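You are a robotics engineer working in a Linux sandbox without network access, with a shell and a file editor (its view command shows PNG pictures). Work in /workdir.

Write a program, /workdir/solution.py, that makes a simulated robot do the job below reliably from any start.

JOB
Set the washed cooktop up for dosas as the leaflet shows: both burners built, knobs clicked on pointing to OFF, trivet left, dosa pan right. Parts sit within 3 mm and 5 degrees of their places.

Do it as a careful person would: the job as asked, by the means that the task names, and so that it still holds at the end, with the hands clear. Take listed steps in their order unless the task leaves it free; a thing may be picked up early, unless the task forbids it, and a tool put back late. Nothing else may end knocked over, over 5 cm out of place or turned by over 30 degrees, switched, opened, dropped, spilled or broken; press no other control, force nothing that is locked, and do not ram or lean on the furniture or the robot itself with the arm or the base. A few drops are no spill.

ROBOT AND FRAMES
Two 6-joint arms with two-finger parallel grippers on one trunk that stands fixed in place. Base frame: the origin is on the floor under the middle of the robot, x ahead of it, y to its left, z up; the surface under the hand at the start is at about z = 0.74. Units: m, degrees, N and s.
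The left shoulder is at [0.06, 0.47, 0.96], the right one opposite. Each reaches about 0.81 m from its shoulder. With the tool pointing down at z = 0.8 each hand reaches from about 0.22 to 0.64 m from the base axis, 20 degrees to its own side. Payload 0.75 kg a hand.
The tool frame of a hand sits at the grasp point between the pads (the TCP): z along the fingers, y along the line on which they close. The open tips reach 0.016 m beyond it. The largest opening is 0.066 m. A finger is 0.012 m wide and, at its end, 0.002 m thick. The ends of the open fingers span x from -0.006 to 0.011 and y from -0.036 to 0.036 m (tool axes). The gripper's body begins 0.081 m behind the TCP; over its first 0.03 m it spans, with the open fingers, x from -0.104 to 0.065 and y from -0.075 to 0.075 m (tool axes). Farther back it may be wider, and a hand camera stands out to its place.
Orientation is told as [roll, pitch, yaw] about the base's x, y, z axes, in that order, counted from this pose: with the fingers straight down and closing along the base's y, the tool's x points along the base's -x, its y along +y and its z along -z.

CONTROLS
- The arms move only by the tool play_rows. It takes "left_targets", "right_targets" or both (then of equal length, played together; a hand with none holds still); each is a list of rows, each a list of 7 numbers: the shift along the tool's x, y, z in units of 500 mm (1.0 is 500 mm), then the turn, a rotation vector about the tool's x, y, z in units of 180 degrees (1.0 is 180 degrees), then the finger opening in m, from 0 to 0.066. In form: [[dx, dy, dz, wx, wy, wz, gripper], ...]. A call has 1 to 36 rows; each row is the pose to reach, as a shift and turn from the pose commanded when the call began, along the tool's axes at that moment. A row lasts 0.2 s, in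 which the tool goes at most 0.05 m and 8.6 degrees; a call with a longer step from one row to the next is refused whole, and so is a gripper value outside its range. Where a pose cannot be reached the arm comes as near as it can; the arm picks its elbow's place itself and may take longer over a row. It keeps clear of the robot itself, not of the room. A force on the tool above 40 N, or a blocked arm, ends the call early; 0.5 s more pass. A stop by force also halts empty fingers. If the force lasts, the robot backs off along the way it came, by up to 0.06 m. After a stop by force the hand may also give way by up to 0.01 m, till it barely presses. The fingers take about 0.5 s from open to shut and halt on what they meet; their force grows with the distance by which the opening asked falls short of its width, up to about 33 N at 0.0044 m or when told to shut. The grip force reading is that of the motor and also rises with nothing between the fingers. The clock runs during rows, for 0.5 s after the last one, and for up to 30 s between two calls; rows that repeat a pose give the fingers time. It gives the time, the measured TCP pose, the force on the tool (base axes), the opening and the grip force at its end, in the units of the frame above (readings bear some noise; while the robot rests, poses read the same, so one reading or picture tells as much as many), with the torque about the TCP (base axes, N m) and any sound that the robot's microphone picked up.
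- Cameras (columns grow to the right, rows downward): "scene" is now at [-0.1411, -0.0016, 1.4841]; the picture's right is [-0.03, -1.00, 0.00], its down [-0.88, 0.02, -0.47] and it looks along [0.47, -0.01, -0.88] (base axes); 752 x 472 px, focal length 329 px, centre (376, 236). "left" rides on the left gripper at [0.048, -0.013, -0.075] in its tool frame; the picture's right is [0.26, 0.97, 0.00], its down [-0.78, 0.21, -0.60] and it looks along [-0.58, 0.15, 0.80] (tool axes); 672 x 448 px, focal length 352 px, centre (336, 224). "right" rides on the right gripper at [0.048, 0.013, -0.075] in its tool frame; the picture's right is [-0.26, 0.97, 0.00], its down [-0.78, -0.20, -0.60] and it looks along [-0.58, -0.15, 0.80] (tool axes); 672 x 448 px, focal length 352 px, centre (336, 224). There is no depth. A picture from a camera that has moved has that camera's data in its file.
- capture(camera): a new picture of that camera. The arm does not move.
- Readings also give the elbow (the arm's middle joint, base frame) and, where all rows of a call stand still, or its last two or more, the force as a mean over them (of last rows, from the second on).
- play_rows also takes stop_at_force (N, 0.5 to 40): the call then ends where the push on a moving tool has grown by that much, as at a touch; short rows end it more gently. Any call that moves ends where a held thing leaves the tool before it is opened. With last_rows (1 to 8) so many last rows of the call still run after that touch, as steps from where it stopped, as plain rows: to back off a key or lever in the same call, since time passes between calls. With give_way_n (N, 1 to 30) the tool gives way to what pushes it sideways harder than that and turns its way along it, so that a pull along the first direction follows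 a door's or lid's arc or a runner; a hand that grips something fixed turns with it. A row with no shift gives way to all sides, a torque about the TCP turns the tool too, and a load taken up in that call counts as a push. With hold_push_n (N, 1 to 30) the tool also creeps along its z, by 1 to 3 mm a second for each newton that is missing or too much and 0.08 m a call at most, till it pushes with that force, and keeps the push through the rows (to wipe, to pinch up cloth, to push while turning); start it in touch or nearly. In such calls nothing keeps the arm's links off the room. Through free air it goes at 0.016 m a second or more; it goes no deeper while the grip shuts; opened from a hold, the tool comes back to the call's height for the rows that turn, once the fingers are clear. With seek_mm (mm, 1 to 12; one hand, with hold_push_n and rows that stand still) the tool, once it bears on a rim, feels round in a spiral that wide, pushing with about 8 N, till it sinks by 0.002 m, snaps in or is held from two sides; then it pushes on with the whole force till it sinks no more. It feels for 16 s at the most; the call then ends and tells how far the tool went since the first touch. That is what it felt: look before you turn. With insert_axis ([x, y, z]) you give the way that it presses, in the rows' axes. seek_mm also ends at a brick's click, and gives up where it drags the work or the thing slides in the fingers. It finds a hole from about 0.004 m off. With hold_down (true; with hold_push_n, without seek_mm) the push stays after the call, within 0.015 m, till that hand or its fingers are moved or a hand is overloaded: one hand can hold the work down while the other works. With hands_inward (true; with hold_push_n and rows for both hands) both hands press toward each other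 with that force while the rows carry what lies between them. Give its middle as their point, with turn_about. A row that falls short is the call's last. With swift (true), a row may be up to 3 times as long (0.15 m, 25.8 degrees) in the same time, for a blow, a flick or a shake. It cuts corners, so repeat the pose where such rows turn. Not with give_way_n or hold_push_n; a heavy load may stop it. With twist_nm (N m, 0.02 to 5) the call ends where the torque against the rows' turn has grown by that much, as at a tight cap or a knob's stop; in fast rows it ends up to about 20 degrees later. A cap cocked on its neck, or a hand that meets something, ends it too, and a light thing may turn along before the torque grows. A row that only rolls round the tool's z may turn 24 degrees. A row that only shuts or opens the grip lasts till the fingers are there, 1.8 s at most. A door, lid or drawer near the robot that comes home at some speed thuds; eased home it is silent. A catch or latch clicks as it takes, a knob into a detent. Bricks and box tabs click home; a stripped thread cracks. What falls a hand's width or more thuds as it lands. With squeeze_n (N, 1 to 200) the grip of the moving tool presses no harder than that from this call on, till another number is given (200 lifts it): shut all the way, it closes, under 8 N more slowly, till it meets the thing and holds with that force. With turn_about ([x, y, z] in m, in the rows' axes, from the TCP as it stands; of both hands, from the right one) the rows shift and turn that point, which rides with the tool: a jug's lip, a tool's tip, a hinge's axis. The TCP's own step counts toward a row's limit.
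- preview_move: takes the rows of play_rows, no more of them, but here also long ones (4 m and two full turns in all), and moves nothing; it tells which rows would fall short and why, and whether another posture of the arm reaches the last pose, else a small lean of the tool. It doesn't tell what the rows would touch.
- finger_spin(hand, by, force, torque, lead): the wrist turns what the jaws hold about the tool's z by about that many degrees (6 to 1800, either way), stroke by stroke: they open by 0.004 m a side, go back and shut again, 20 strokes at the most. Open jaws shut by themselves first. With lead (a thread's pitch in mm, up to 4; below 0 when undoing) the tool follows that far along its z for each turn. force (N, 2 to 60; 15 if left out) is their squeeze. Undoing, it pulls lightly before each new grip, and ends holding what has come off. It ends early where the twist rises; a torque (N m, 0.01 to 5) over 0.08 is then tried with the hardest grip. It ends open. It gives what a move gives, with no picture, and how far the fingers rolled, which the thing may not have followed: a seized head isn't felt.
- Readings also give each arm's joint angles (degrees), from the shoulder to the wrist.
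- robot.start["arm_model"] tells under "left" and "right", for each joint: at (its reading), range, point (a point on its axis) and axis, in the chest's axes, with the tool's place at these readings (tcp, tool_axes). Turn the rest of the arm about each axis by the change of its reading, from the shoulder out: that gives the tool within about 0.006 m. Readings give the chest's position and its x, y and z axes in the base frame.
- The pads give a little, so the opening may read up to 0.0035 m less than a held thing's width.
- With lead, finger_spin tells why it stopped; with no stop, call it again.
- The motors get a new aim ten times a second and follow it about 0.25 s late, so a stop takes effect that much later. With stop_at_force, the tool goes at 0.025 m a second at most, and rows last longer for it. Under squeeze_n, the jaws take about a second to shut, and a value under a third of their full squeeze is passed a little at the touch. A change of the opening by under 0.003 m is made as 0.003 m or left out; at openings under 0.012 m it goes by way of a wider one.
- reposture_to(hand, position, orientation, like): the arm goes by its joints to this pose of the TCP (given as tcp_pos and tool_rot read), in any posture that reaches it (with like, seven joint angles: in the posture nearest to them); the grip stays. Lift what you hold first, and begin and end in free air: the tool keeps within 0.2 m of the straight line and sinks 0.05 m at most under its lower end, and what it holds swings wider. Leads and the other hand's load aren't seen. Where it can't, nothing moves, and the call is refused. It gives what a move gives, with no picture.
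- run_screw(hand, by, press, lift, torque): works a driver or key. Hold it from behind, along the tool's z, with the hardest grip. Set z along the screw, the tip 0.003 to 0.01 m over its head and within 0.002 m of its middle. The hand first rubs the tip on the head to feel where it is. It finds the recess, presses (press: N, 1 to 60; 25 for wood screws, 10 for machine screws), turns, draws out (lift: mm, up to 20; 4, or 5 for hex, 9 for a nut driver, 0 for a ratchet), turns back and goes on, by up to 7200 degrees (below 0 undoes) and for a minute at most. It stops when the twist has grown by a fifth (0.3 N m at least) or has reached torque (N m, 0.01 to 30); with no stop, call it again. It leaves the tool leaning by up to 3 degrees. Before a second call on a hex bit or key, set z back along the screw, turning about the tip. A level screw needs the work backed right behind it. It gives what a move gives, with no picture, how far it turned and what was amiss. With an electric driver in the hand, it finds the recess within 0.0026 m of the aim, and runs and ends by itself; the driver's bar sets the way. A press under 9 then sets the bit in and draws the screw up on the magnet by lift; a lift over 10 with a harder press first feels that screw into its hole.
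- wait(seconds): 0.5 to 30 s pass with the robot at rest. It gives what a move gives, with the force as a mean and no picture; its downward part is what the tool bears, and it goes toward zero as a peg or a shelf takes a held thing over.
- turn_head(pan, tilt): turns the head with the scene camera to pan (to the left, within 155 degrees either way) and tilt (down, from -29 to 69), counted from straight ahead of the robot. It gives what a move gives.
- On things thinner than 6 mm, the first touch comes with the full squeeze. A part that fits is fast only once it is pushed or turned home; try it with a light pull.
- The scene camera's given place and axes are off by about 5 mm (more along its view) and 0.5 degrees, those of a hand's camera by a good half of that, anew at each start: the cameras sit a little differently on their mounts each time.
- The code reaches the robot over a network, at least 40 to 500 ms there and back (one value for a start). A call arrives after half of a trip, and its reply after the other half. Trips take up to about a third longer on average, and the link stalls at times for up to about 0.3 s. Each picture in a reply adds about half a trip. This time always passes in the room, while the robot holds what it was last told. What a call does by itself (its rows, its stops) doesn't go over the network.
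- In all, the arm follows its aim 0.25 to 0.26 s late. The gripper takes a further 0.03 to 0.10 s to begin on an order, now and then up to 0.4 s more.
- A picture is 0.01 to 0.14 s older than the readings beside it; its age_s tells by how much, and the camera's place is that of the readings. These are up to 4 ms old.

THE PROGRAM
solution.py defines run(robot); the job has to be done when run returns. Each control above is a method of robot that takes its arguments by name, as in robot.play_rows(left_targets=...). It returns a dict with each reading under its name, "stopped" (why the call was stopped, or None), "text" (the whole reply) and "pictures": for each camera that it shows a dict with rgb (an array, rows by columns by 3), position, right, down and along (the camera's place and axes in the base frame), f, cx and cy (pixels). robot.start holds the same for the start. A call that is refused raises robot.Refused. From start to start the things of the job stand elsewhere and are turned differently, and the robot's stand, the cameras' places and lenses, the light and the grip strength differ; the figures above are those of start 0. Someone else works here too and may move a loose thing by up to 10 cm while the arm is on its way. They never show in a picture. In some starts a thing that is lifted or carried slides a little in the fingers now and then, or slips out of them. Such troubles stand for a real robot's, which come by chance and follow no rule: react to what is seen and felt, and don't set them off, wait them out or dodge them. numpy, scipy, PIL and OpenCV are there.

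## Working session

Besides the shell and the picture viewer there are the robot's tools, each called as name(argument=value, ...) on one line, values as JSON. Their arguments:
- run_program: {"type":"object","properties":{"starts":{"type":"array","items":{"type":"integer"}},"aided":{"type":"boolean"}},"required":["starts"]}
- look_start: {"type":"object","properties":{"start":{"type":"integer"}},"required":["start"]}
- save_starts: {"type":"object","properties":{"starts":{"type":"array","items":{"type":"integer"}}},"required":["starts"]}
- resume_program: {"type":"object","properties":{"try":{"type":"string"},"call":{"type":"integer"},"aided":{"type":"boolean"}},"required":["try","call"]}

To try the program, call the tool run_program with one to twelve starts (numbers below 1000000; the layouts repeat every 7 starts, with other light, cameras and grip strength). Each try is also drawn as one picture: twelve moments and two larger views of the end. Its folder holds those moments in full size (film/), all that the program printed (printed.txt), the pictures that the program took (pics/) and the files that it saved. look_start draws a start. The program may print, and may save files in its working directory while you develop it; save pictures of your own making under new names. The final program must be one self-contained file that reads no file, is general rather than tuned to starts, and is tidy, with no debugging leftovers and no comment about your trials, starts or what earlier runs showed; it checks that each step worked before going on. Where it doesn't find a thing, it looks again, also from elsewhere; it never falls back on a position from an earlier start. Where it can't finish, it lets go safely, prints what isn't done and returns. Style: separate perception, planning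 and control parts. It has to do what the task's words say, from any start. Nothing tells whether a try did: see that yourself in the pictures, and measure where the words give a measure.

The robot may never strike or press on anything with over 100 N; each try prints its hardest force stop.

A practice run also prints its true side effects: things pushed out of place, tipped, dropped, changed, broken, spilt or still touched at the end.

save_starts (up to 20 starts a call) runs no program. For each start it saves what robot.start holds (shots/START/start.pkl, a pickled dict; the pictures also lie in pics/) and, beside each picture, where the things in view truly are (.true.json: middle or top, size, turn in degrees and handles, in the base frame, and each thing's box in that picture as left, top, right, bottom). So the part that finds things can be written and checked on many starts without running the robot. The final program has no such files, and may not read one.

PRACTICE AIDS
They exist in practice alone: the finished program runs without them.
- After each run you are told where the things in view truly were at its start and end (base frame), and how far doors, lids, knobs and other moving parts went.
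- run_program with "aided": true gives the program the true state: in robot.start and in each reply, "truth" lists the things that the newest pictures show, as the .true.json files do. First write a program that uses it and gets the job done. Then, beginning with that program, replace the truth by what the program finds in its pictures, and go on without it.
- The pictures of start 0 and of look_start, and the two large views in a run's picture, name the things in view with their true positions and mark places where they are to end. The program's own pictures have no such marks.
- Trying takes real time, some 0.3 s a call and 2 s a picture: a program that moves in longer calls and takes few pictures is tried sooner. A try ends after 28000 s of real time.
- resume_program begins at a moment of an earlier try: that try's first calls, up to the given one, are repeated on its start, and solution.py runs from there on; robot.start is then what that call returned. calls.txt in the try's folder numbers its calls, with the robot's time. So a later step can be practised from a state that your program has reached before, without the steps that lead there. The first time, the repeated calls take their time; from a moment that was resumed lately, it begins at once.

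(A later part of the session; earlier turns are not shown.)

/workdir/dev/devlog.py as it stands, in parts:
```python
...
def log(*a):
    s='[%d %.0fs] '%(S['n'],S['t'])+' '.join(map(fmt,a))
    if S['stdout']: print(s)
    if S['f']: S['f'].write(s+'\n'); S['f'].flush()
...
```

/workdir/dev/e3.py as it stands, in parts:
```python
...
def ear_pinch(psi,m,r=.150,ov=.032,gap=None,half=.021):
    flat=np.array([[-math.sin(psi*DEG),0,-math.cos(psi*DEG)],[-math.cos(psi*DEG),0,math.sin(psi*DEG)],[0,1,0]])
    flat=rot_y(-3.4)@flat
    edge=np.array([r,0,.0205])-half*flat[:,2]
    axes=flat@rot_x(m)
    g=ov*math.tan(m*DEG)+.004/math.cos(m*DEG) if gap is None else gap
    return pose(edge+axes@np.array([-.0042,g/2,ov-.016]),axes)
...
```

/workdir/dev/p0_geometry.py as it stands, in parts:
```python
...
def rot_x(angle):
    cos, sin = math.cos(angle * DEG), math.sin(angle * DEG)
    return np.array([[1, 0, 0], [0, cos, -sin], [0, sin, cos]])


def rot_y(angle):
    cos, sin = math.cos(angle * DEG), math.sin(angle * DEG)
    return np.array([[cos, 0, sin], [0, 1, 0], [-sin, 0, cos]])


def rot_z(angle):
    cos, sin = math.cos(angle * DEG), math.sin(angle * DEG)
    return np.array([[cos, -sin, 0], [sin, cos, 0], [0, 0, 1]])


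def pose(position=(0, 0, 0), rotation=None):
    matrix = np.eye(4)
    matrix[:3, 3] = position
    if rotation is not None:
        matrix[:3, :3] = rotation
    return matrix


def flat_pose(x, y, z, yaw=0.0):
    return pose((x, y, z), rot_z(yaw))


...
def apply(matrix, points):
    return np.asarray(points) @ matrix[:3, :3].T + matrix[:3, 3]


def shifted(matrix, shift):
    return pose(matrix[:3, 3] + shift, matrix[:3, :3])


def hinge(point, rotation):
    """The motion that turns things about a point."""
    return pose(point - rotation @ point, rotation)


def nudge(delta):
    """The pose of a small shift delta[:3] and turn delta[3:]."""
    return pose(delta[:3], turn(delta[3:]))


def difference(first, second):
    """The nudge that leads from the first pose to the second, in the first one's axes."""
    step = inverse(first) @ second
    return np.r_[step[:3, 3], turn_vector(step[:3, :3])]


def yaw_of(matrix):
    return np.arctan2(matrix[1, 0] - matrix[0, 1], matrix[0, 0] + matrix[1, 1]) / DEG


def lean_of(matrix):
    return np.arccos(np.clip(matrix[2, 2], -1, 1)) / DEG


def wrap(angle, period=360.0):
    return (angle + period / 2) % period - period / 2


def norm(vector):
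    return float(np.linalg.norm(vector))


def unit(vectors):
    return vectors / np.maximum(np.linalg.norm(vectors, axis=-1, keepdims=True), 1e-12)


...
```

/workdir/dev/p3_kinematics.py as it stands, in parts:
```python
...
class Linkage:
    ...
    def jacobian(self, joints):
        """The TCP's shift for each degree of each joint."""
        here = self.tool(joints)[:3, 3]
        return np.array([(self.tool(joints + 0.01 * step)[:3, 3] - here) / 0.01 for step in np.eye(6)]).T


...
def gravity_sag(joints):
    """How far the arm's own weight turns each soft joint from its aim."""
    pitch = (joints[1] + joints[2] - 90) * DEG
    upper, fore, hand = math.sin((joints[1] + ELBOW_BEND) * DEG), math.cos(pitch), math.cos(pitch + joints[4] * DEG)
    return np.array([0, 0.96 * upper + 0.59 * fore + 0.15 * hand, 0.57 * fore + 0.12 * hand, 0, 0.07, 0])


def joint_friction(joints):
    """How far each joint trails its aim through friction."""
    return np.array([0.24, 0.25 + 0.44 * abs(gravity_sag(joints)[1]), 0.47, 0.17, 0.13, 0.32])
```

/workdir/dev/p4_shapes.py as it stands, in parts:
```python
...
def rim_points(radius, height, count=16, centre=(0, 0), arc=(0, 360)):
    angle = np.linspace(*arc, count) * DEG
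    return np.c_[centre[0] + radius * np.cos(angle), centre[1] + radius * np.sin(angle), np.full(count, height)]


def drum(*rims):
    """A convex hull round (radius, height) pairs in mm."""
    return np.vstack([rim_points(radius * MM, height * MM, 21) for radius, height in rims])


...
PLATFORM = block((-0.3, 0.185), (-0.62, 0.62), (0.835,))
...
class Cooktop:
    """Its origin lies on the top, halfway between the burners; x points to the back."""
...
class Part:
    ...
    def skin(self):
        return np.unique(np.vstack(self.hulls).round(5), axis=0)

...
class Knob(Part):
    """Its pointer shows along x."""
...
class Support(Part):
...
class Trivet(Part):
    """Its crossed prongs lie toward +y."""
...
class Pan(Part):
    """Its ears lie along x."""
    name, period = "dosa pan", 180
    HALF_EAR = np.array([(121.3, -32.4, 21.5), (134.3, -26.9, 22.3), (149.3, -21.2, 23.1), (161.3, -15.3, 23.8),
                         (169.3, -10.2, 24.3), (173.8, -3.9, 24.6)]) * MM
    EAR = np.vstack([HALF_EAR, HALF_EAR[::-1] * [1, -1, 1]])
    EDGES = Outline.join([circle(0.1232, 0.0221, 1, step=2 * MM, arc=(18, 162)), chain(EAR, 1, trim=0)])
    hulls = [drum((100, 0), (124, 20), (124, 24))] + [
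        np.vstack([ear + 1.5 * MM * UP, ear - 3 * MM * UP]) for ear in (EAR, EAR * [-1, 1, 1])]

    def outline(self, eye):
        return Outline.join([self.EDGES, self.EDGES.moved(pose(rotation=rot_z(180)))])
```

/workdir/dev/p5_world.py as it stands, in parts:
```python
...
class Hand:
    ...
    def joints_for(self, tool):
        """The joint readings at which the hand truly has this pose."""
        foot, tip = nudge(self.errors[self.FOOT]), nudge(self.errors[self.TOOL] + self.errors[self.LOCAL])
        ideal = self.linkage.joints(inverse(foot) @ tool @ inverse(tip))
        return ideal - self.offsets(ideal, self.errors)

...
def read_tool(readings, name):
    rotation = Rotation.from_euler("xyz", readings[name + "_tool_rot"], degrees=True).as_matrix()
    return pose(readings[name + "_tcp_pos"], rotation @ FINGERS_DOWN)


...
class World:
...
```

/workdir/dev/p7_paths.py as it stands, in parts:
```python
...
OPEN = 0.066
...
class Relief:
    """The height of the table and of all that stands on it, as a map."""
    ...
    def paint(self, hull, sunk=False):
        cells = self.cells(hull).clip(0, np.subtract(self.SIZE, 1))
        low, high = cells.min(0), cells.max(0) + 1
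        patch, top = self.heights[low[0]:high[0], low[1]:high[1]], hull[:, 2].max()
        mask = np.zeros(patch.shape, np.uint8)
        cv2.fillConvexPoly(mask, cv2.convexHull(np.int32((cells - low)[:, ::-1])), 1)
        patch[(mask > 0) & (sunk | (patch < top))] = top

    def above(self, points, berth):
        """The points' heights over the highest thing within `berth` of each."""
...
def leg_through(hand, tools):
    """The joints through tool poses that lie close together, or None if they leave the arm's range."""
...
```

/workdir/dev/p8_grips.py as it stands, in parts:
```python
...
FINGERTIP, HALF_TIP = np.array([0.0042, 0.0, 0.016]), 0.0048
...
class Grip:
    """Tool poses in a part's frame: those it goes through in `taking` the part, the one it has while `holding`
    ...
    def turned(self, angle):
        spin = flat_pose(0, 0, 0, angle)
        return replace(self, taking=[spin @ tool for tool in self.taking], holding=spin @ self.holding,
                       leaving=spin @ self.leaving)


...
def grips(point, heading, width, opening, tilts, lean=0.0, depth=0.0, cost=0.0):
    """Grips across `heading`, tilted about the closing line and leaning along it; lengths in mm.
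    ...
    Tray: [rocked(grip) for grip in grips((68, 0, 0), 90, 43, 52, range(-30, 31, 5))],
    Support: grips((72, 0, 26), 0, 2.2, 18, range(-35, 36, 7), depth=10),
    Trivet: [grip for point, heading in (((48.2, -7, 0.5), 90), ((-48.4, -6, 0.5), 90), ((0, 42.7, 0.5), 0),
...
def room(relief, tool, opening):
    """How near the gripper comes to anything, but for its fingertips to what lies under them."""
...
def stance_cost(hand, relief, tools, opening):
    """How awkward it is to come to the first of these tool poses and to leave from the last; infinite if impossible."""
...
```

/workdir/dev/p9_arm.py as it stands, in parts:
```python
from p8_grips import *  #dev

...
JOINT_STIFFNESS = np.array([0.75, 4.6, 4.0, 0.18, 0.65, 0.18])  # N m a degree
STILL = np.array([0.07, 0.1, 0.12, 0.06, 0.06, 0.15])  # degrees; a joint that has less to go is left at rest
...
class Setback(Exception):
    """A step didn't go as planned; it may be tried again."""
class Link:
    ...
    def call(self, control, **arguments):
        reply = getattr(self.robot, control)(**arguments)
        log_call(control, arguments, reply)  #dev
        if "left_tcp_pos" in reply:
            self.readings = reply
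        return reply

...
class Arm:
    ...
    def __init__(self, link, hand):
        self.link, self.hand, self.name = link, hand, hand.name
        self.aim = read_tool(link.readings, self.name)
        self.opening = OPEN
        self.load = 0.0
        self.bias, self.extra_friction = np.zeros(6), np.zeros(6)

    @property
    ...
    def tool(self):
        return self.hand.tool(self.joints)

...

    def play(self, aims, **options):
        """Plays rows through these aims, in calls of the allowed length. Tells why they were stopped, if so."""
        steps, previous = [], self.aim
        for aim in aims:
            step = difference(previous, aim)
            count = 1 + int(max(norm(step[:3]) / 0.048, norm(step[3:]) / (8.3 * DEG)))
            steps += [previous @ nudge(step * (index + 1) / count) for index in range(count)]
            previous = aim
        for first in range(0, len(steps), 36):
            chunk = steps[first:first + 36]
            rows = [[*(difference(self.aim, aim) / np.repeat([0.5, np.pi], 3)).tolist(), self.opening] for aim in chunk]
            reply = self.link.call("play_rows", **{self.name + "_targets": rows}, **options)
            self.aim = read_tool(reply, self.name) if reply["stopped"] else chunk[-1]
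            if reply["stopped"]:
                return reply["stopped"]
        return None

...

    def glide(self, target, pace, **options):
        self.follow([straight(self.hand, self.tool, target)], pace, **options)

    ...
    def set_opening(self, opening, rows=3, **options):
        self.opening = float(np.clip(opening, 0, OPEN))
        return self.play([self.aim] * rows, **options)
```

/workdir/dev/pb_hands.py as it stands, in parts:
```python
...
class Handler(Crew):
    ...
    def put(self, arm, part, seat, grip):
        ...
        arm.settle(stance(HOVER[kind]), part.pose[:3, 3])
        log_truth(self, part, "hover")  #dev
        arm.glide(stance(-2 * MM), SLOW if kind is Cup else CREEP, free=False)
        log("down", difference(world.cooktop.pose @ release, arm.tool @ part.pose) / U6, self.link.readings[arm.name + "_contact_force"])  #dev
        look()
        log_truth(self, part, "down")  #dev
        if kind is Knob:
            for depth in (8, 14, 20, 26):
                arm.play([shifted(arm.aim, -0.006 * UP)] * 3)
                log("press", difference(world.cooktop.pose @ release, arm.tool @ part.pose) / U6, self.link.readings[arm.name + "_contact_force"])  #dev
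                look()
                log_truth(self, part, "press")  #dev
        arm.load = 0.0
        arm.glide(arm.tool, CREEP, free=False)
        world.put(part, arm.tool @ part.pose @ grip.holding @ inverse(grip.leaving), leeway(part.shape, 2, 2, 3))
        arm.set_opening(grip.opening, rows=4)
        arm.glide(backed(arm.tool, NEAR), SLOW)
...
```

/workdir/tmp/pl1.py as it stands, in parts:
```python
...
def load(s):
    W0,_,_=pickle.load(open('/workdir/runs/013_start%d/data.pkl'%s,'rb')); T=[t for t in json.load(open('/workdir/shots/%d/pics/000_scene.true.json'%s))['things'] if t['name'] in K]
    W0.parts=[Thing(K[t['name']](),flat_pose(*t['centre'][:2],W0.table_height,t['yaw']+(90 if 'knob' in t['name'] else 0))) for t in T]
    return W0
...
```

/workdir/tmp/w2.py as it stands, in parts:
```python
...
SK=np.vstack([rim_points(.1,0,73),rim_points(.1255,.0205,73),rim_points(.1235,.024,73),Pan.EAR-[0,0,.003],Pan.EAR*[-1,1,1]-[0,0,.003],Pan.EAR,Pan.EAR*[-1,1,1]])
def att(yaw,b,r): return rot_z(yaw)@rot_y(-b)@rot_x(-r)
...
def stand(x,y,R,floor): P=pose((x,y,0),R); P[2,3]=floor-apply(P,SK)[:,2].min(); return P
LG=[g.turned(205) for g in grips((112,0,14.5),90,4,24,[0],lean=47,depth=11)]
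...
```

```bash
cd /workdir/dev && cat devlog.py exp.py e1.py e3.py lg sh.py shp.py replay.py; cat ../tmp/w2.py
```

```text
import numpy as np, pickle, time, cv2, os
np.set_printoptions(suppress=True,linewidth=220,precision=2)
U6=np.r_[[.001]*3,[np.pi/180]*3]
S=dict(f=None,calls=[],n=0,t=0,fits=0,draw=False,stdout=False,keep=False,start=None)
def fmt(a): return '%.3g'%a if isinstance(a,(float,np.floating)) and abs(a)<100 else '%.0f'%a if isinstance(a,(float,np.floating)) else str(a)
def log(*a):
    s='[%d %.0fs] '%(S['n'],S['t'])+' '.join(map(fmt,a))
    if S['stdout']: print(s)
    if S['f']: S['f'].write(s+'\n'); S['f'].flush()
def log_call(name,k,r):
    S['n']+=1; S['t']=r.get('time_s',S['t'])
    if S['keep']: S['calls'].append((name,k,r))
    if 'truth' in r: S['truth']=r['truth']
    if r.get('stopped'): log('STOP',name,r['stopped'])
    for l in r.get('text','').split('\n'):
        if any(w in l.lower() for w in ('sound','heard','click','thud','short','microph')): log('  >',l[:200])
def log_save():
    if S['keep']: pickle.dump(S['calls'],open('log.pkl','wb'))
def log_fit(world,view,thing,expected,fit,mask,good):
    from p0_geometry import difference
    log('  fit',view.camera.name,thing.shape.name,'held' if thing.holder else '','OK' if good else 'BAD','sup',fit.support,'len',round(fit.length),'sur',fit.surprise,difference(expected,fit.pose)/U6,'sd',np.sqrt(np.diag(fit.covariance))/U6)
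    if S['draw']:
        from viz import overlay
        t0=time.process_time()
        os.makedirs('fits',exist_ok=True); a=overlay(view.picture,[(thing.shape,fit.pose,mask)],1.5)
        cv2.imwrite('fits/%03d_%s%s.jpg'%(S['n'],thing.shape.name.replace(' ','_'),'' if good else '_BAD'),a[:,:,::-1])
NAMES={'Cup':'burner cup','Tray':'washed drip tray','Crown':'brass burner crown','Support':'washed pan support','Trivet':'washed trivet','Pan':'washed dosa pan','Knob':'cooktop knob'}
def log_truth(crew,part,label):
    if 'truth' not in S: return
    from p0_geometry import apply,yaw_of,lean_of,wrap
    P=part.pose
    if part.holder is not None: P=[a for a in crew.arms if a.hand is part.holder][0].tool@P
    kind=type(part.shape).__name__; c=apply(P,(0,0,part.shape.height/2))
    T=[t for t in S['truth'] if t['name']==NAMES[kind]]
    if not T: return log('TRUTH',label,'not in view')
    t=min(T,key=lambda t:np.linalg.norm(c-t['centre'])); yaw=t['yaw']+(90 if kind=='Knob' else 0)
    log('TRUTH',label,kind,np.array(t['centre'])*1000,'z',np.array(t['foot_top_z'])*1000,'yaw',yaw,'tilt',t['tilt'],'| est-true',(c-t['centre'])*1000,'dyaw',wrap(yaw_of(P)-yaw,part.shape.period) if part.shape.period else 0,'lean',lean_of(P))
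from pb_hands import *
import devlog,pickle,traceback,json
K={'burner cup':Cup,'washed drip tray':Tray,'brass burner crown':Crown,'washed pan support':Support,'washed trivet':Trivet,'washed dosa pan':Pan,'cooktop knob':Knob}
SE={Cup:(0,-.071,0),Tray:(0,-.012,0),Crown:(0,-.0063,0),Knob:(-.1657,.002,0),Support:(0,0,45),Trivet:(0,.0308,-90),Pan:(0,.0308,-65)}
def setup(robot):
    c=Handler(robot,[k() for k in (Support,Support,Pan,Tray,Tray,Trivet,Cup,Cup,Crown,Crown,Knob,Knob)]); W=c.world
    c.find_cooktop()
    for a in c.arms: c.calibrate(a)
    c.survey()
    return c
def go(robot,steps):
    c=setup(robot); W=c.world; done=c.seated
    log('cooktop',W.cooktop.pose[:3,3]/MM,yaw_of(W.cooktop.pose))
    for kind,side in steps:
        x,z,yaw=SE[kind]
        for k in range(4):
            if k: c.survey()
            part=max((p for p in W.parts if type(p.shape) is kind and p not in done and p.pose is not None),key=lambda p:p.pose[1,3]*side)
            goal=W.cooktop.pose@flat_pose(x,.135*side,z,yaw)
            st=[W.cooktop.pose@flat_pose(-.148,0,0,y) for y in range(0,part.shape.period or 1,max(15,part.shape.period//12))]
            m=plan_move(W,part,goal,st)
            if m is None: log('===== NO PLAN',kind.__name__,side); break
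            arm=[a for a in c.arms if a.hand is m.hand][0]; seat=inverse(W.cooktop.pose)@m.goal
            log('=====',kind.__name__,side,m.hand.name,'tilt',180-lean_of(m.grip.taking[0]),'cost',m.cost,'goal',m.goal[:3,3]/MM,yaw_of(m.goal))
            try:
                c.take(arm,part,m.grip); c.put(arm,part,seat,m.grip)
            except Setback as e:
                log('SETBACK',e); c.back_off(arm); continue
            if norm(m.goal[:3,3]-goal[:3,3])<.001: done.append(part); break
    for a in c.arms: c.park(a)
def main(robot,steps,go=go):
    devlog.S.update(f=open('log.txt','w'),keep=True,draw=True); pickle.dump(robot.start,open('start.pkl','wb'))
    try: go(robot,steps)
    except Exception: print(traceback.format_exc()[-300:]); log(traceback.format_exc())
    log_save()
from exp import *
def arm_of(c,n): return [a for a in c.arms if a.name==n][0]
def best_take(c,arm,part,G,step=15):
    S=Stances(Relief(c.world,[part]),part.shape,part.pose)
    cand=[(S.cost(arm.hand,g.turned(a),True),i,a) for i,g in enumerate(G) for a in range(0,360,part.shape.period or step)]
    cost,i,a=min(cand); log('take cost',cost,i,a); return G[i].turned(a) if np.isfinite(cost) else None
def state(c,arm,part,label):
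    r=c.link.readings; c.world.loosen(part,leeway(part.shape,2,5,2)); c.spot(c.snap(arm),part)
    log(label,'F',r[arm.name+'_contact_force'],'T',r[arm.name+'_wrist_torque'],'gap',arm.gap/MM); log_truth(c,part,label)
def trial(c,arm,part,G,name,lifts=(.03,.03),wait=8):
    log('=====',name); g=best_take(c,arm,part,G)
    if g is None: return
    try:
        c.take(arm,part,g); low=shifted(arm.tool,-.04*UP)
        for h in lifts: arm.glide(shifted(arm.tool,h*UP),SLOW); state(c,arm,part,'up')
        c.link.call('wait',seconds=wait); state(c,arm,part,'waited')
        arm.glide(shifted(arm.tool,-.015*UP),SLOW); state(c,arm,part,'down')
        arm.glide(low,SLOW,free=False); state(c,arm,part,'back')
        arm.load=0; arm.glide(arm.tool,CREEP,free=False); arm.set_opening(g.opening,rows=4)
    except Setback as e: log('SETBACK',e)
    c.back_off(arm); arm.glide(shifted(arm.tool,.04*UP),SLOW); c.survey()
def go1(robot,steps):
    c=setup(robot); W=c.world; L,R=arm_of(c,'left'),arm_of(c,'right')
    sup=max((p for p in W.parts if type(p.shape) is Support),key=lambda p:p.pose[1,3]); pan=[p for p in W.parts if type(p.shape) is Pan][0]
    trial(c,L,sup,grips((71,0,10.5),90,54,66,[0]),'edge 0')
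    trial(c,L,sup,grips((71,0,10.5),90,54,66,[-24,24]),'edge 24')
    trial(c,L,sup,grips((71,0,10.5),90,54,66,[0],lean=8),'edge lean 8')
    trial(c,L,sup,[g.turned(45) for g in grips((96,0,0),90,11,24,[0])],'bar 0')
    trial(c,L,sup,[g.turned(45) for g in grips((96,0,0),90,11,24,[-24,24])],'bar 24')
    WEIGHT[Pan]=6
    trial(c,R,pan,[g.turned(a) for a in range(30,151,10) for g in grips((112,0,14.5),90,4,12,[0],lean=47,depth=11)],'pan',lifts=(.03,.03,.03,.03))
from e1 import *
BASE_R,TIP=0.100,np.array([-0.1755,0,0.021])
def reared(angle):
    "pan pose (in its lying frame) with ear +x raised by angle"
    first=math.degrees(math.atan2(TIP[2],-TIP[0]-BASE_R))
    a=hinge(np.array([-BASE_R,0,0]),rot_y(-min(angle,first)))
    return hinge(apply(a,TIP),rot_y(-max(angle-first,0)))@a
def ear_pinch(psi,m,r=.150,ov=.032,gap=None,half=.021):
    flat=np.array([[-math.sin(psi*DEG),0,-math.cos(psi*DEG)],[-math.cos(psi*DEG),0,math.sin(psi*DEG)],[0,1,0]])
    flat=rot_y(-3.4)@flat
    edge=np.array([r,0,.0205])-half*flat[:,2]
    axes=flat@rot_x(m)
    g=ov*math.tan(m*DEG)+.004/math.cos(m*DEG) if gap is None else gap
    return pose(edge+axes@np.array([-.0042,g/2,ov-.016]),axes)
def F(c,arm): 
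    r=c.link.readings; return np.array(r[arm.name+'_contact_force']),np.array(r[arm.name+'_wrist_torque'])
def tr(c,label):
    for t in devlog.S.get('truth',[]):
        if 'dosa' in t['name']: log('TRUTH',label,np.array(t['centre'])*1000,'yaw',t['yaw'],'tilt',t['tilt'],t['foot_top_z'])
def turn_pan(c,R,pan,az):
    g=best_take(c,R,pan,grips((140,0,13),0,54,66,[0]))
    c.approach(R,pan,g); R.glide(pan.pose@g.holding,SLOW,free=False); R.set_opening(0,rows=6,squeeze_n=15)
    ear=unit(g.holding[:3,3]*[1,1,0]); now=math.degrees(math.atan2(*(pan.pose[:3,:3]@ear)[1::-1]))%360
    wheel=apply(pan.pose,-.033*ear); mid=hinge(wheel,rot_z(195-now)); d=rot_z(195)[:,0]
    s=max((wheel[0]-.52)/-d[0],0); pull=pose(s*d)
    M=[hinge(wheel,rot_z(a)) for a in np.linspace(0,195-now,6)]+[pose(k*s*d)@mid for k in (.25,.5,.75,1)]+[pull@hinge(wheel,rot_z(a)) for a in np.linspace(195-now,az-now,8)[1:]]
    t0=R.tool; R.follow([leg_through(R.hand,[m@t0 for m in M])],SLOW*1.5,free=False)
    log('turned gap',R.gap/MM,*F(c,R)); c.world.put(pan,M[-1]@pan.pose,leeway(pan.shape,(10,10,1),.5,6)); log('expected',pan.pose[:3,3]/MM,yaw_of(pan.pose))
    R.set_opening(OPEN,squeeze_n=200); R.glide(shifted(R.tool,.08*UP),CARRY); c.spot(c.snap(R),pan); log_truth(c,pan,'turned')
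def go3(robot,steps):
    c=setup(robot); W=c.world; L,R=arm_of(c,'left'),arm_of(c,'right')
    pan=[p for p in W.parts if type(p.shape) is Pan][0]
    for p in W.parts:
        if p is not pan and p.pose[1,3]<-.2: p.pose=shifted(p.pose,[0,0,0])
    turn_pan(c,R,pan,298)
    if pan.pose[1,0]>0: pan.pose=pan.pose@flat_pose(0,0,0,180)
    psi=70; t=ear_pinch(psi,35,gap=.036); g=Grip([t],t,t,.004,.034,0)
    c.travel(R,backed(pan.pose@t,.12)); c.confirm(R,pan); R.opening=.034
    R.glide(backed(pan.pose@t,.05),CARRY); c.confirm(R,pan); R.settle(backed(pan.pose@t,.05),FINGERTIP)
    R.glide(pan.pose@t,SLOW,free=False); log('at',difference(pan.pose@t,R.tool)/U6,*F(c,R)); c.snap(R); tr(c,'at')
    R.set_opening(0,rows=6,squeeze_n=200); log('gap',R.gap/MM,*F(c,R)); c.snap(R); tr(c,'closed')
    P=pan.pose; tool=lambda a:P@reared(a)@ear_pinch(psi,max(35-1.75*a,0))
    def to(a0,a1,load):
        R.load=load; R.follow([leg_through(R.hand,[R.tool]+[tool(a) for a in np.linspace(a0,a1,2+int(abs(a1-a0)/4))[1:]])],SLOW,free=False)
        c.link.call('wait',seconds=.5); log('angle',a1,'gap',R.gap/MM,*F(c,R),'off',(R.tool-tool(a1))[:3,3]/MM,difference(tool(a1),R.tool)[3:]/DEG); c.link.capture('scene'); tr(c,'')
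    A=[0,10,20,30,25,30,25,45,65,88]
    for a0,a1 in zip(A,A[1:]): to(a0,a1,7)
    c.snap(R); low=R.tool; R.load=14
    for dz in (.03,.06,.03,.06,.03):
        R.glide(shifted(low,dz*UP),SLOW,free=False); c.link.call('wait',seconds=3); log('hang',dz,'gap',R.gap/MM,*F(c,R),'off',(R.tool-low)[:3,3]/MM); c.link.capture('scene'); tr(c,'')
    c.snap(R); R.glide(low,SLOW,free=False)
    A=[88,65,45,20,0]
    for a0,a1 in zip(A,A[1:]): to(a0,a1,7)
    R.load=0; R.glide(tool(0),CREEP,free=False); R.set_opening(.04); R.glide(backed(R.tool,.06),SLOW); c.snap(R); tr(c,'end')
#!/bin/bash
# lg RUN [tail-count] [grep -v extra]
grep -v "short\|  fit \|settle\|sighting\|found \|mount\|^ \|Traceback" /workdir/runs/$1*/log.txt | tail -${2:-40} | cut -c1-${3:-200}
import sys,glob,cv2; sys.path.insert(0,'/workdir/dev')
from mont import mont
d=sys.argv[1]; cols=int(sys.argv[2]); sc=float(sys.argv[3]); F=[f for p in sys.argv[4:] for f in sorted(glob.glob(glob.glob('/workdir/runs/'+d+'*')[0]+'/'+p))]
mont([cv2.imread(f)[:,:,::-1] for f in F],cols,sc,labels=[f.split('/')[-1][:30] for f in F])
import sys,glob,pickle,numpy as np; sys.path.insert(0,'/workdir/dev')
from mont import mont
L=pickle.load(open(glob.glob('/workdir/runs/'+sys.argv[1]+'*')[0]+'/log.pkl','rb')); N=[int(a) for a in sys.argv[4:]]
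mont([np.uint8(list(L[n-1][2]['pictures'].values())[0]['rgb']) for n in N],int(sys.argv[2]),float(sys.argv[3]),labels=N,gamma=.7)
import pickle,glob,sys,numpy as np
class Done(Exception): pass
class Replay:
    "answers calls with the logged replies of a run"
    class Refused(Exception): pass
    def __init__(s,run):
        d=glob.glob('/workdir/runs/'+run+'*')[0]; s.L=pickle.load(open(d+'/log.pkl','rb')); s.i=0
        import os
        s.start=pickle.load(open(d+'/start.pkl','rb')) if os.path.exists(d+'/start.pkl') else pickle.load(open('/workdir/shots/%s/start.pkl'%d.split('start')[-1],'rb'))
    def __getattr__(s,name):
        def f(**k):
            if s.i>=len(s.L) or s.L[s.i][0]!=name: raise Done((s.i,name))
            s.i+=1; return s.L[s.i-1][2]
        return f
import sys,pickle; sys.path.insert(0,'/workdir/dev')
from e3 import *
st=pickle.load(open('/workdir/shots/1/start.pkl','rb'))
SK=np.vstack([rim_points(.1,0,73),rim_points(.1255,.0205,73),rim_points(.1235,.024,73),Pan.EAR-[0,0,.003],Pan.EAR*[-1,1,1]-[0,0,.003],Pan.EAR,Pan.EAR*[-1,1,1]])
def att(yaw,b,r): return rot_z(yaw)@rot_y(-b)@rot_x(-r)
def rolled(P,rots,floor):
    out=[]
    for R in rots:
        low=SK[np.argmin((SK@(R+P[:3,:3]).T)[:,2])]
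        P=pose(apply(P,low)-R@low,R); P[2,3]+=floor-apply(P,SK)[:,2].min(); out.append(P)
    return out
def stand(x,y,R,floor): P=pose((x,y,0),R); P[2,3]=floor-apply(P,SK)[:,2].min(); return P
LG=[g.turned(205) for g in grips((112,0,14.5),90,4,24,[0],lean=47,depth=11)]
for c in ((.635,0),(.585,-.05)):
    W=World(st,[Pan()]); W.cooktop.pose=flat_pose(*c,.835); rel=Relief(W); L,R=W.hands['left'],W.hands['right']
    for y in (-.135,.135):
        for h in Knob.hulls: rel.paint(apply(W.cooktop.pose@flat_pose(-.1657,y,.002),h))
        for h in Support.hulls: rel.paint(apply(W.cooktop.pose@flat_pose(0,y,0,45),h))
    for h in Trivet.hulls: rel.paint(apply(W.cooktop.pose@flat_pose(0,.135,.026,-90),h))
    def info(h,t,gap): return h.joints_for(t).round().astype(int),round(1000*rel.above(apply(t,BODY),.005).min())
    print('=== cooktop',c); goal=W.cooktop.pose@flat_pose(0,-.135,.031,-65)
    print('goal R',*info(R,goal@ear_pinch(70,0),0)); [print('goal L',*info(L,goal@g.holding,0),(goal@g.holding)[:3,0],(goal@g.holding)[:3,2]) for g in LG]
    P=flat_pose(.34,-.52,.74,287); br=[(b,b) for b in range(0,46,3)]+[(45,r) for r in range(48,81,4)]+[(b,80) for b in range(42,-11,-4)]
    path=rolled(P,[att(287,*k) for k in br],.74)
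    for k,Q in list(zip(br,path))[::3]+[(br[-1],path[-1])]: print(k,Q[:3,3],*info(R,Q@ear_pinch(70,max(35-k[1],0)),0))
    for r,b,y in ((80,-10,-.15),(70,-10,-.2),(70,0,-.2),(60,-10,-.22)):
        Q=stand((c[0]-.205+.185)/2-.01,y,att(277,b,r),.74)
        print('join',r,b,y,Q[:3,3],'R',*info(R,Q@ear_pinch(70,0),0),'L',*[x for g in LG for x in info(L,Q@g.holding,0)])
```

```bash
cd /workdir && cat > tmp/w3.py <<'EOF'
exec(open('/workdir/tmp/w2.py').read().split('for c in')[0])
for c in ((.635,0),(.585,-.05)):
    W=World(st,[Pan()]); W.cooktop.pose=flat_pose(*c,.835); rel=Relief(W); L,R=W.hands['left'],W.hands['right']
    for y in (-.135,.135):
        for h in Knob.hulls: rel.paint(apply(W.cooktop.pose@flat_pose(-.1657,y,.002),h))
        for h in Support.hulls: rel.paint(apply(W.cooktop.pose@flat_pose(0,y,0,45),h))
    for h in Trivet.hulls: rel.paint(apply(W.cooktop.pose@flat_pose(0,.135,.026,-90),h))
    def info(h,t,gap): return h.joints_for(t).round().astype(int),round(1000*rel.above(apply(t,BODY),.005).min())
    print('=== cooktop',c); goal=W.cooktop.pose@flat_pose(0,-.135,.031,-65)
    for r,b,y in ((75,-10,-.17),):
        a=np.array([(c[0]-.205+.185)/2-.01,y,277,b,r,.74]); m=a+[.02,0,10,5,-10,.15]; e=np.array([*goal[:2,3],295,0,0,.89]); f=e-[0,0,0,0,0,.024]
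        for k in [a,(a+m)/2]+[m+(e-m)*s for s in np.linspace(0,1,6)]+[f]:
            Q=stand(k[0],k[1],att(*k[2:5]),k[5]); print(k[2:5].round(),Q[:3,3],'R',*info(R,Q@ear_pinch(70,0),0),'L',*info(L,Q@LG[0].holding,0),round(1000*rel.above(apply(Q,SK),.005).min()))
EOF
python3 tmp/w3.py; python3 tmp/w2.py | head -18
```

```text
=== cooktop (0.635, 0)
[277. -10.  75.] [ 0.3  -0.17  0.86] R [ 11   4 142  62  33  36] 97 L [ 52  43  64  58  69 -83] 114 0
[282.  -8.  70.] [ 0.31 -0.17  0.93] R [ 11  -7 134  43  42  53] 174 L [ 53  34  67  54  65 -78] 236 75
[287.  -5.  65.] [ 0.32 -0.17  1.  ] R [ 11 -12 122  35  53  60] 251 L [ 55  27  65  47  62 -69] 305 150
[289.  -4.  52.] [ 0.38 -0.16  0.98] R [ 10  -3 120  48  39  41] 223 L [ 54  31  61  37  60 -73] 227 21
[290.  -3.  39.] [ 0.44 -0.16  0.95] R [  9   7 117  75  32   8] 191 L [ 53  34  59  27  54 -76] 190 48
[292.  -2.  26.] [ 0.51 -0.15  0.93] R [  8  19 110 104  35 -26] 163 L [ 52  39  56  16  48 -78] 148 28
[293.  -1.  13.] [ 0.57 -0.14  0.91] R [  7  33  98 120  43 -46] 134 L [ 51  45  52   3  41 -77] 109 24
[295.   0.   0.] [ 0.64 -0.14  0.89] R [  6  50  80 127  52 -55] 54 L [ 50  54  44 -12  36 -73] 73 24
[295.   0.   0.] [ 0.64 -0.14  0.87] R [  6  53  79 129  54 -58] 30 L [ 50  56  46 -13  33 -72] 49 0
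=== cooktop (0.585, -0.05)
[277. -10.  75.] [ 0.27 -0.17  0.86] R [ 12   1 147  64  32  34] 97 L [ 54  40  70  59  66 -85] 75 0
[282.  -8.  70.] [ 0.28 -0.17  0.93] R [ 12 -11 138  43  41  54] 174 L [ 56  31  73  55  62 -79] 150 75
[287.  -5.  65.] [ 0.29 -0.17  1.  ] R [ 13 -16 127  34  52  61] 251 L [ 58  24  70  47  59 -69] 245 150
[289.  -4.  52.] [ 0.35 -0.17  0.98] R [  9  -9 127  49  40  39] 217 L [ 57  29  65  36  57 -70] 222 31
[290.  -3.  39.] [ 0.41 -0.18  0.95] R [  6   1 125  77  33   3] 154 L [ 57  33  61  24  52 -72] 180 48
[292.  -2.  26.] [ 0.47 -0.18  0.93] R [  3  13 120 105  38 -31] 121 L [ 57  39  55  11  47 -71] 148 24
[293.  -1.  13.] [ 0.53 -0.18  0.91] R [  2  27 111 120  50 -51] 81 L [ 57  47  48  -3  43 -68] 109 24
[295.   0.   0.] [ 0.58 -0.18  0.89] R [  0  42  96 126  61 -61] 54 L [ 57  58  36 -18  42 -64] 73 24
[295.   0.   0.] [ 0.58 -0.18  0.87] R [  0  46  95 127  62 -63] 30 L [ 57  59  38 -20  38 -63] 49 0
=== cooktop (0.635, 0)
goal R [  6  53  79 129  54 -58] 30
goal L [ 50  56  46 -13  33 -72] 49 [0.64 0.77 0.  ] [ 0.56 -0.47 -0.68]
goal L [ 49  55  46 -12  32 107] 49 [-0.64 -0.77 -0.  ] [ 0.56 -0.47 -0.68]
(0, 0) [ 0.34 -0.52  0.74] [-56  38 119  74  57 -67] 6
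(9, 9) [ 0.34 -0.52  0.76] [-55  28 125  74  55 -67] 51
(18, 18) [ 0.34 -0.51  0.78] [-52  16 131  74  51 -65] 93
(27, 27) [ 0.34 -0.5   0.8 ] [-48   4 137  75  47 -62] 134
(36, 36) [ 0.33 -0.49  0.83] [-42 -11 142  70  41 -52] 178
(45, 45) [ 0.33 -0.47  0.85] [-25 -27 143  36  26  -8] 227
(45, 56) [ 0.32 -0.47  0.86] [-16 -25 139   1  30  35] 245
(45, 68) [ 0.32 -0.46  0.86] [ -8 -21 132 -18  42  61] 256
(45, 80) [ 0.32 -0.46  0.86] [ -3 -15 125 -25  55  74] 265
(34, 80) [ 0.33 -0.48  0.86] [-17  -7 120  -8  52  53] 256
(22, 80) [ 0.34 -0.51  0.86] [-28   4 112   5  57  35] 242
(10, 80) [ 0.34 -0.53  0.86] [-36  17 101  14  66  25] 204
(-2, 80) [ 0.35 -0.55  0.86] [-41  30  88  19  77  20] 145
(-10, 80) [ 0.36 -0.57  0.86] [-43  39  79  22  85  19] 105
```

```bash
cd /workdir/dev && python3 - <<'EOF'
s=open('p9_arm.py').read()
a=s.index('    def play(self, aims'); b=s.index('    def glide(')
new='''    def row(self, aim):
        return [*(difference(self.aim, aim) / np.repeat([0.5, np.pi], 3)).tolist(), self.opening]

    def yielding(self, joints, force):
        """How far the joints give under a force at the TCP."""
        return self.hand.linkage.jacobian(joints).T @ force / DEG / JOINT_STIFFNESS

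    def lead(self, joints, ways):
        """How far the aim has to be ahead of joints that move these ways (1, -1, or 0 at rest)."""
        lead = ways * (joint_friction(joints) + self.extra_friction) - gravity_sag(joints) + self.bias
        return lead + self.yielding(joints, self.load * UP) if self.load else lead

    def aims_along(self, path):
        """The aims that take the joints along a path. At the end they let up, so that the joints don't creep on."""
        ways, aims = np.zeros(6), []
        for index, joints in enumerate(path):
            ahead = path[index:] - joints
            moves = np.abs(ahead) > STILL
            ways = np.where(moves.any(0), np.sign(ahead[moves.argmax(0), range(6)]), ways)
            if index == 0:
                aims.append(joints + self.lead(joints, 0.6 * ways))
            aims.append(joints + self.lead(joints, ways))
        self.last_ways = ways
        aims += [aims[-1], aims[-1], path[-1] + self.lead(path[-1], 0)]
        return [self.hand.linkage.tool(aim) for aim in aims]

    def learn(self, wanted):
        """Takes what a free move fell short by into the next one."""
        short = (wanted - self.joints) * np.abs(self.last_ways)
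        log("  short", wanted - self.joints, self.last_ways.astype(int), "bias", self.bias, "fr", self.extra_friction)  #dev
        self.bias = np.clip(self.bias + short - 0.8 * np.clip(short, -0.5, 0.5), -2, 2)
        self.extra_friction = np.clip(self.extra_friction + 0.1 * np.clip(short, -0.5, 0.5) * self.last_ways, -0.2, 0.4)

    def follow(self, legs, pace, **options):
        follow({self: legs}, pace, **options)

'''
s=s[:a]+new+s[b:]
s=s.replace("        self.bias, self.extra_friction = np.zeros(6), np.zeros(6)\n","        self.bias, self.extra_friction, self.last_ways = np.zeros((3, 6))\n")
s=s.replace("return self.play([self.aim] * rows, **options)","return play({self: [self.aim] * rows}, **options)")
s+='''

def play(moves, **options):
    """Plays rows that take each arm through its aims, in calls of the allowed length. Tells why they stopped, if so."""
    steps, previous = [], [arm.aim for arm in moves]
    for aims in zip(*moves.values()):
        strides = [difference(first, last) for first, last in zip(previous, aims)]
        count = 1 + int(max(max(norm(stride[:3]) / 0.048, norm(stride[3:]) / (8.3 * DEG)) for stride in strides))
        steps += [[first @ nudge(stride * (index + 1) / count) for first, stride in zip(previous, strides)]
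                  for index in range(count)]
        previous = aims
    link = next(iter(moves)).link
    for first in range(0, len(steps), 36):
        chunks = dict(zip(moves, zip(*steps[first:first + 36])))
        rows = {arm.name + "_targets": [arm.row(aim) for aim in chunk] for arm, chunk in chunks.items()}
        reply = link.call("play_rows", **rows, **options)
        for arm, chunk in chunks.items():
            arm.aim = read_tool(reply, arm.name) if reply["stopped"] else chunk[-1]
        if reply["stopped"]:
            return reply["stopped"]
    return None


def paced(arms, legs, pace):
    """The joints of legs that these arms go together, one set a row, starting and ending gently."""
    lengths = []
    for arm, leg in zip(arms, legs):
        tools = [arm.hand.linkage.tool(joints) for joints in leg]
        steps = [difference(first, last) for first, last in zip(tools, tools[1:])]
        lengths.append([max(norm(step[:3]), 0.27 * norm(step[3:]), 1e-9) for step in steps])
    rows = np.r_[0, np.cumsum(np.max(lengths, axis=0))] / pace
    count = int(np.ceil(rows[-1] + min(rows[-1], 2)))
    speeds = np.minimum(np.minimum(np.arange(count) + 1, count - np.arange(count)), 3)
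    marks = np.cumsum(speeds) / speeds.sum() * rows[-1]
    return [np.array([np.interp(marks, rows, column) for column in leg.T]).T for leg in legs]


def follow(routes, pace, free=True, **options):
    """Moves each arm along its legs of joints. The move is `free` if nothing holds the hands back."""
    if any(leg is None for legs in routes.values() for leg in legs):
        raise Setback("a pose is out of reach")
    stages = [paced(routes, legs, pace) for legs in zip(*routes.values()) if np.ptp(legs, axis=1).max() > 0.01]
    paths = {arm: np.vstack([arm.joints] + [stage[index] for stage in stages]) for index, arm in enumerate(routes)}
    if stopped := play({arm: arm.aims_along(path) for arm, path in paths.items()}, **options):
        raise Setback(stopped)
    for arm, path in paths.items() if free else ():
        arm.learn(path[-1])
'''
open('p9_arm.py','w').write(s)
s=open('pb_hands.py').read()
s=s.replace("arm.play([shifted(arm.aim, -0.006 * UP)] * 3)","play({arm: [shifted(arm.aim, -0.006 * UP)] * 3})")
open('pb_hands.py','w').write(s)
s=open('p8_grips.py').read()
s=s.replace("Support: grips((72, 0, 26), 0, 2.2, 18, range(-35, 36, 7), depth=10),","Support: grips((71, 0, 10.5), 90, 53.5, 66, range(-30, 31, 6)),")
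open('p8_grips.py','w').write(s)
s=open('exp.py').read()
s=s.replace("Crown:(0,-.0063,0)","Crown:(0,-.005,0)").replace("Trivet:(0,.0308,-90)","Trivet:(0,.026,-90)")
open('exp.py','w').write(s)
EOF
grep -n "Pan:" -A2 p8_grips.py; python3 - <<'EOF'
import pickle,glob
L=pickle.load(open(glob.glob('/workdir/runs/032*')[0]+'/log.pkl','rb'))
print(len(L)); print(L[-3][2]['text']); 
for n,k,r in L:
    if r.get('stopped'): print(r['text'])
EOF
```

```text
65:    Pan: [grip.turned(angle) for angle in range(30, 151, 10)
66-          for grip in grips((117, 0, 15.5), 90, 3, 18, (-15, 0, 15), lean=45, depth=10)],
67-}
77
time_s: 202.1
left_tcp_pos: [0.2795, 0.5188, 1.0792]
left_tool_rot: [-0.5, -1.4, -1.2]
left_contact_force: [-0.1, 0.0, 0.8]
left_wrist_torque: [0.0, 0.01, 0.01]
left_finger_gap: 0.066
left_gripper_force: 0.1
left_joint angles: [-13.3, -26.1, 0.0, 111.7, 0.9, 93.2, -14.5]
left_elbow: [-0.0171, 0.4519, 1.256]
right_tcp_pos: [0.5489, -0.4925, 1.0469]
right_tool_rot: [58.3, -58.2, -42.6]
right_contact_force: [5.1, -1.2, -11.8]
right_wrist_torque: [-0.37, -0.21, -0.16]
right_finger_gap: 0.0048
right_gripper_force: 32.7
right_joint angles: [-15.8, 1.0, 0.0, 120.5, 107.1, 35.7, -94.2]
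right_elbow: [0.1219, -0.488, 1.2591]
right joints allow a turn about the tool's z of: [270.0, -80.0]
chest position: [0.0002, -0.0001, 0.9598]
chest axes: [[1.0, 0.0, -0.0002], [0.0, 1.0, 0.0002], [0.0002, -0.0002, 1.0]]
head pan, tilt: [0.0, 51.9]
```

```bash
cd /workdir/dev && python3 - <<'EOF'
s=open('p8_grips.py').read()
a=s.index("    Pan: [grip.turned"); b=s.index("}\n",a)
s=s[:a]+s[b:]
open('p8_grips.py','w').write(s)
s=open('p4_shapes.py').read()
s=s.replace('''def drum(*rims):
    """A convex hull round (radius, height) pairs in mm."""
    return np.vstack([rim_points(radius * MM, height * MM, 21) for radius, height in rims])''','''def drum(*rims, count=21):
    """A convex hull round (radius, height) pairs in mm."""
    return np.vstack([rim_points(radius * MM, height * MM, count) for radius, height in rims])''')
s=s.replace("hulls = [drum((100, 0), (124, 20), (124, 24))] + [","hulls = [drum((100, 0), (125.5, 20.5), (123.5, 24), count=73)] + [")
open('p4_shapes.py','w').write(s)
s=open('p9_arm.py').read()
s=s.replace("from p8_grips import *","from p8b_pan import *")
open('p9_arm.py','w').write(s)
EOF
cat > p8b_pan.py <<'EOF'
from p8_grips import *  #dev

# ======================================================================================
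# Planning 3: the pan. It takes two hands to bear it, but it lies where only the right one reaches.
# So that hand drags it to the mouth of the lane in front of the cooktop, stands it on its rim and
# pushes it up the lane, the table bearing it all the while. Then both hands lift it.
# The pan's x points to the ear that the right hand pinches.
# ======================================================================================

AXLE = 0.071  # dragged by one ear, the pan swings about a point this far beyond its middle
LANE_MOUTH = (PLATFORM[:, 0].max() + 0.155, -0.52)
LAUNCH_YAW, LANE_YAW, MEETING_Y = -73, -83, -0.17
EAR_GRIPS = grips((140, 0, 13), 0, 54, 66, (0, -15, 15))
RIM_GRIP = grips((112, 0, 14.5), 90, 4.7, 24, (0,), lean=47, depth=11)[0].turned(205)
WEDGE = 35


def ear_pinch(wedge):
    """The tool's pose for pinching the ear from its side. While the pan lies flat the hand has to come from
    above, with the ear wedged aslant between the fingers; it squares up as the pan is stood on its rim."""
    square = rot_y(-3.4) @ rot_z(200) @ rot_x(90)
    axes, overlap = square @ rot_x(wedge), 0.032
    gap = overlap * math.tan(wedge * DEG) + 0.004 / math.cos(wedge * DEG)
    edge = np.array([0.15, 0, 0.0205]) - 0.021 * square[:, 2]
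    return pose(edge + axes @ ((0, gap / 2, overlap) - FINGERTIP), axes)


EAR_PINCH = Grip([ear_pinch(WEDGE)], ear_pinch(0), ear_pinch(0), 4.5 * MM, 34 * MM, 0.0)


def dragged(start, goal, ear):
    """The pan's poses as an ear (1 or -1) is led round and then pulled, till its end of the pan is at the goal."""
    axle = apply(start, (-ear * AXLE, 0, 0))
    way = (apply(goal, (ear * AXLE, 0, 0)) - axle) * [1, 1, 0]
    swing = wrap(math.atan2(ear * way[1], ear * way[0]) / DEG - yaw_of(start))
    path = [hinge(axle, rot_z(angle)) @ start for angle in np.linspace(0, swing, 2 + int(abs(swing) / 6))]
    pull = way - 2 * AXLE * unit(way)
    return path + [shifted(path[-1], share * pull) for share in np.linspace(0, 1, 2 + int(norm(pull) / 0.02))[1:]]


def drag_grip(hand, relief, path, ear):
    """The best grip across an ear for leading the pan along a path, if there is one."""
    def cost(grip):
        tools = [step @ grip.holding for step in path]
        leg = leg_through(hand, tools)
        if leg is None or min(map(joint_margin, leg)) < 1 or not all(room(relief, tool, OPEN) for tool in tools):
            return np.inf
        return grip.cost + stance_cost(hand, relief, [tools[0], tools[-1]], OPEN) + max(map(posture_cost, leg))

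    best = min((grip.turned(90 - 90 * ear) for grip in EAR_GRIPS), key=cost)
    return best if np.isfinite(cost(best)) else None


def launch_pose(world):
    return flat_pose(*LANE_MOUTH, world.table_height, LAUNCH_YAW)


def at_launch(world, where):
    miss = difference(launch_pose(world), where)
    return norm(miss[:2]) < 0.016 and abs(miss[5]) < 7 * DEG


def plan_drag(world, pan):
    """The grip and the pan's path for the first of the fewest drags that bring it to the lane's mouth."""
    relief = Relief(world, [pan])
    for ears in ((1,), (-1,), (1, -1), (-1, 1), (1, -1, 1), (-1, 1, -1)):
        here, drags = pan.pose, []
        for ear in ears:
            path = dragged(here, launch_pose(world), ear)
            clear = all(relief.above(apply(step, pan.shape.skin), 0.005).min() > -0.004 for step in path)
            here = path[-1]
            drags.append((clear and drag_grip(world.hands["right"], relief, path, ear), path))
        if at_launch(world, here) and all(grip for grip, _ in drags):
            return drags[0]
    return None


def attitude(yaw, pitch, roll):
    """The pan's axes with the pinched ear raised by `pitch` and the side toward the hand by `roll`."""
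    return rot_z(yaw) @ rot_y(-pitch) @ rot_x(-roll)


def standing(shape, x, y, floor, *angles):
    """The pan's pose with its lowest point at the height `floor`."""
    axes = attitude(*angles)
    return pose((x, y, floor - (shape.skin @ axes[2]).min()), axes)


def rolled(shape, start, floor, attitudes):
    """The pan's poses as it rolls through these attitudes without sliding."""
    path = [start]
    for axes in attitudes:
        low = shape.skin[np.argmin(shape.skin @ (axes + path[-1][:3, :3])[2])]
        x, y, _ = apply(path[-1], low) - axes @ low
        path.append(pose((x, y, floor - (shape.skin @ axes[2]).min()), axes))
    return path[1:]


def stepped(first, last, count):
    return np.linspace(first, last, count + 1)[1:]


def plan_rearing(world, pan):
    """Stages of standing the pan on its rim and pushing it up the lane: the load on the hand, and its poses.
    The pan's last pose comes with them."""
    corners = ((0, 0), (20, 20), (45, 45), (45, 75), (-10, 75))
    here, yaw, stages = pan.pose, yaw_of(pan.pose), []
    for first, last, load in zip(corners, corners[1:], (6.5, 6.0, 2.0, 0.0)):
        angles = stepped(first, last, 10)
        path = rolled(pan.shape, here, world.table_height, [attitude(yaw, *pair) for pair in angles])
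        stages.append((load, [step @ ear_pinch(max(WEDGE - roll, 0)) for step, (_, roll) in zip(path, angles)]))
        here = path[-1]
    lane = (PLATFORM[:, 0].max() + apply(world.cooktop.pose, (Cooktop.FRONT, 0, 0))[0]) / 2 - 0.01
    path = [standing(pan.shape, x, y, world.table_height, heading, *corners[-1])
            for x, y, heading in stepped((*here[:2, 3], yaw), (lane, MEETING_Y, LANE_YAW), 16)]
    return stages + [(-3.0, [step @ EAR_PINCH.holding for step in path])], path[-1]


def plan_carry(world, pan, goal):
    """The pan's poses from the lane to a place over its goal: up, then across while it is levelled."""
    yaw, pitch, roll = Rotation.from_matrix(pan.pose[:3, :3]).as_euler("ZYX", degrees=True) * [1, -1, -1]
    first = np.array([*pan.pose[:2, 3], apply(pan.pose, pan.shape.skin)[:, 2].min(), yaw, pitch, roll])
    last = np.array([*goal[:2, 3], goal[2, 3] + 0.028, yaw_of(goal), 0, 0])
    lifted = np.r_[first[:2], last[2] + 0.006, (first[3:] * 4 + last[3:]) / 5]
    return [[standing(pan.shape, *step) for step in stepped(a, b, 12)] for a, b in ((first, lifted), (lifted, last))]
EOF
cat > ../tmp/w4.py <<'EOF'
import sys,pickle,json,time; sys.path.insert(0,'/workdir/dev')
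from p8b_pan import *
import e3
print(np.abs(e3.ear_pinch(70,35)-ear_pinch(35)).max())
rng=np.random.default_rng(0)
for s in range(7):
    st=pickle.load(open('/workdir/shots/%d/start.pkl'%s,'rb'))
    import glob
    T=json.load(open(glob.glob('/workdir/shots/%d/pics/*scene*.true.json'%s)[0]))
    T=T if isinstance(T,list) else T['things']
    t=[t for t in T if 'dosa' in t['name']][0]
    W=World(st,[Pan()]); W.cooktop.pose=flat_pose(*((.585,-.05) if s==0 else (.635,0)),.835); pan=W.parts[0]
    for k in range(4):
        d=rng.normal(size=2); d=d/norm(d)*.1*(k>0)
        pan.pose=flat_pose(t['centre'][0]+d[0],t['centre'][1]+d[1],W.table_height,t['yaw']+180)
        if Relief(W,[pan]).above(apply(pan.pose,pan.shape.skin),0.0025).min()<-.004: continue
        out=[(pan.pose[:2,3].round(2),round(yaw_of(pan.pose)))]; t0=time.time()
        while not at_launch(W,pan.pose):
            r=plan_drag(W,pan)
            if r is None: out.append('NONE'); break
            pan.pose=r[1][-1]; out.append((pan.pose[:2,3].round(2),round(yaw_of(pan.pose)),round(180-lean_of(r[0].holding))))
        print(s,*out,round(time.time()-t0,1))
EOF
cd .. && python3 tmp/w4.py
```

```text
1.6653345369377348e-16
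0 (array([ 0.67, -0.51]), -178) NONE 0.2
0 (array([ 0.77, -0.5 ]), -178) NONE 0.1
0 (array([ 0.59, -0.46]), -178) NONE 0.1
0 (array([ 0.75, -0.45]), -178) NONE 0.1
1 (array([ 0.62, -0.46]), 177) NONE 0.2
1 (array([ 0.52, -0.45]), 177) (array([ 0.42, -0.55]), -150, 15) (array([ 0.34, -0.52]), -73, 0) 0.1
1 (array([ 0.52, -0.47]), 177) (array([ 0.42, -0.56]), -153, 15) (array([ 0.34, -0.52]), -73, 0) 0.1
1 (array([ 0.53, -0.51]), 177) NONE 0.1
2 (array([ 0.64, -0.43]), 168) NONE 0.2
3 (array([ 0.62, -0.48]), 163) NONE 0.2
3 (array([ 0.55, -0.56]), 163) NONE 0.2
3 (array([ 0.52, -0.44]), 163) (array([ 0.42, -0.55]), -151, 15) (array([ 0.34, -0.52]), -73, 0) 0.1
3 (array([ 0.52, -0.5 ]), 163) NONE 0.2
4 (array([ 0.65, -0.46]), -173) NONE 0.1
4 (array([ 0.55, -0.48]), -173) NONE 0.1
5 (array([ 0.62, -0.47]), 174) NONE 0.2
5 (array([ 0.71, -0.42]), 174) NONE 0.2
5 (array([ 0.69, -0.55]), 174) NONE 0.2
6 (array([ 0.65, -0.52]), -157) NONE 0.2
6 (array([ 0.68, -0.61]), -157) NONE 0.2
6 (array([ 0.65, -0.42]), -157) (array([ 0.42, -0.55]), -151, 0) (array([ 0.34, -0.52]), -73, 0) 0.1
6 (array([ 0.56, -0.49]), -157) (array([ 0.42, -0.56]), -154, 0) (array([ 0.34, -0.52]), -73, 0) 0.1
```

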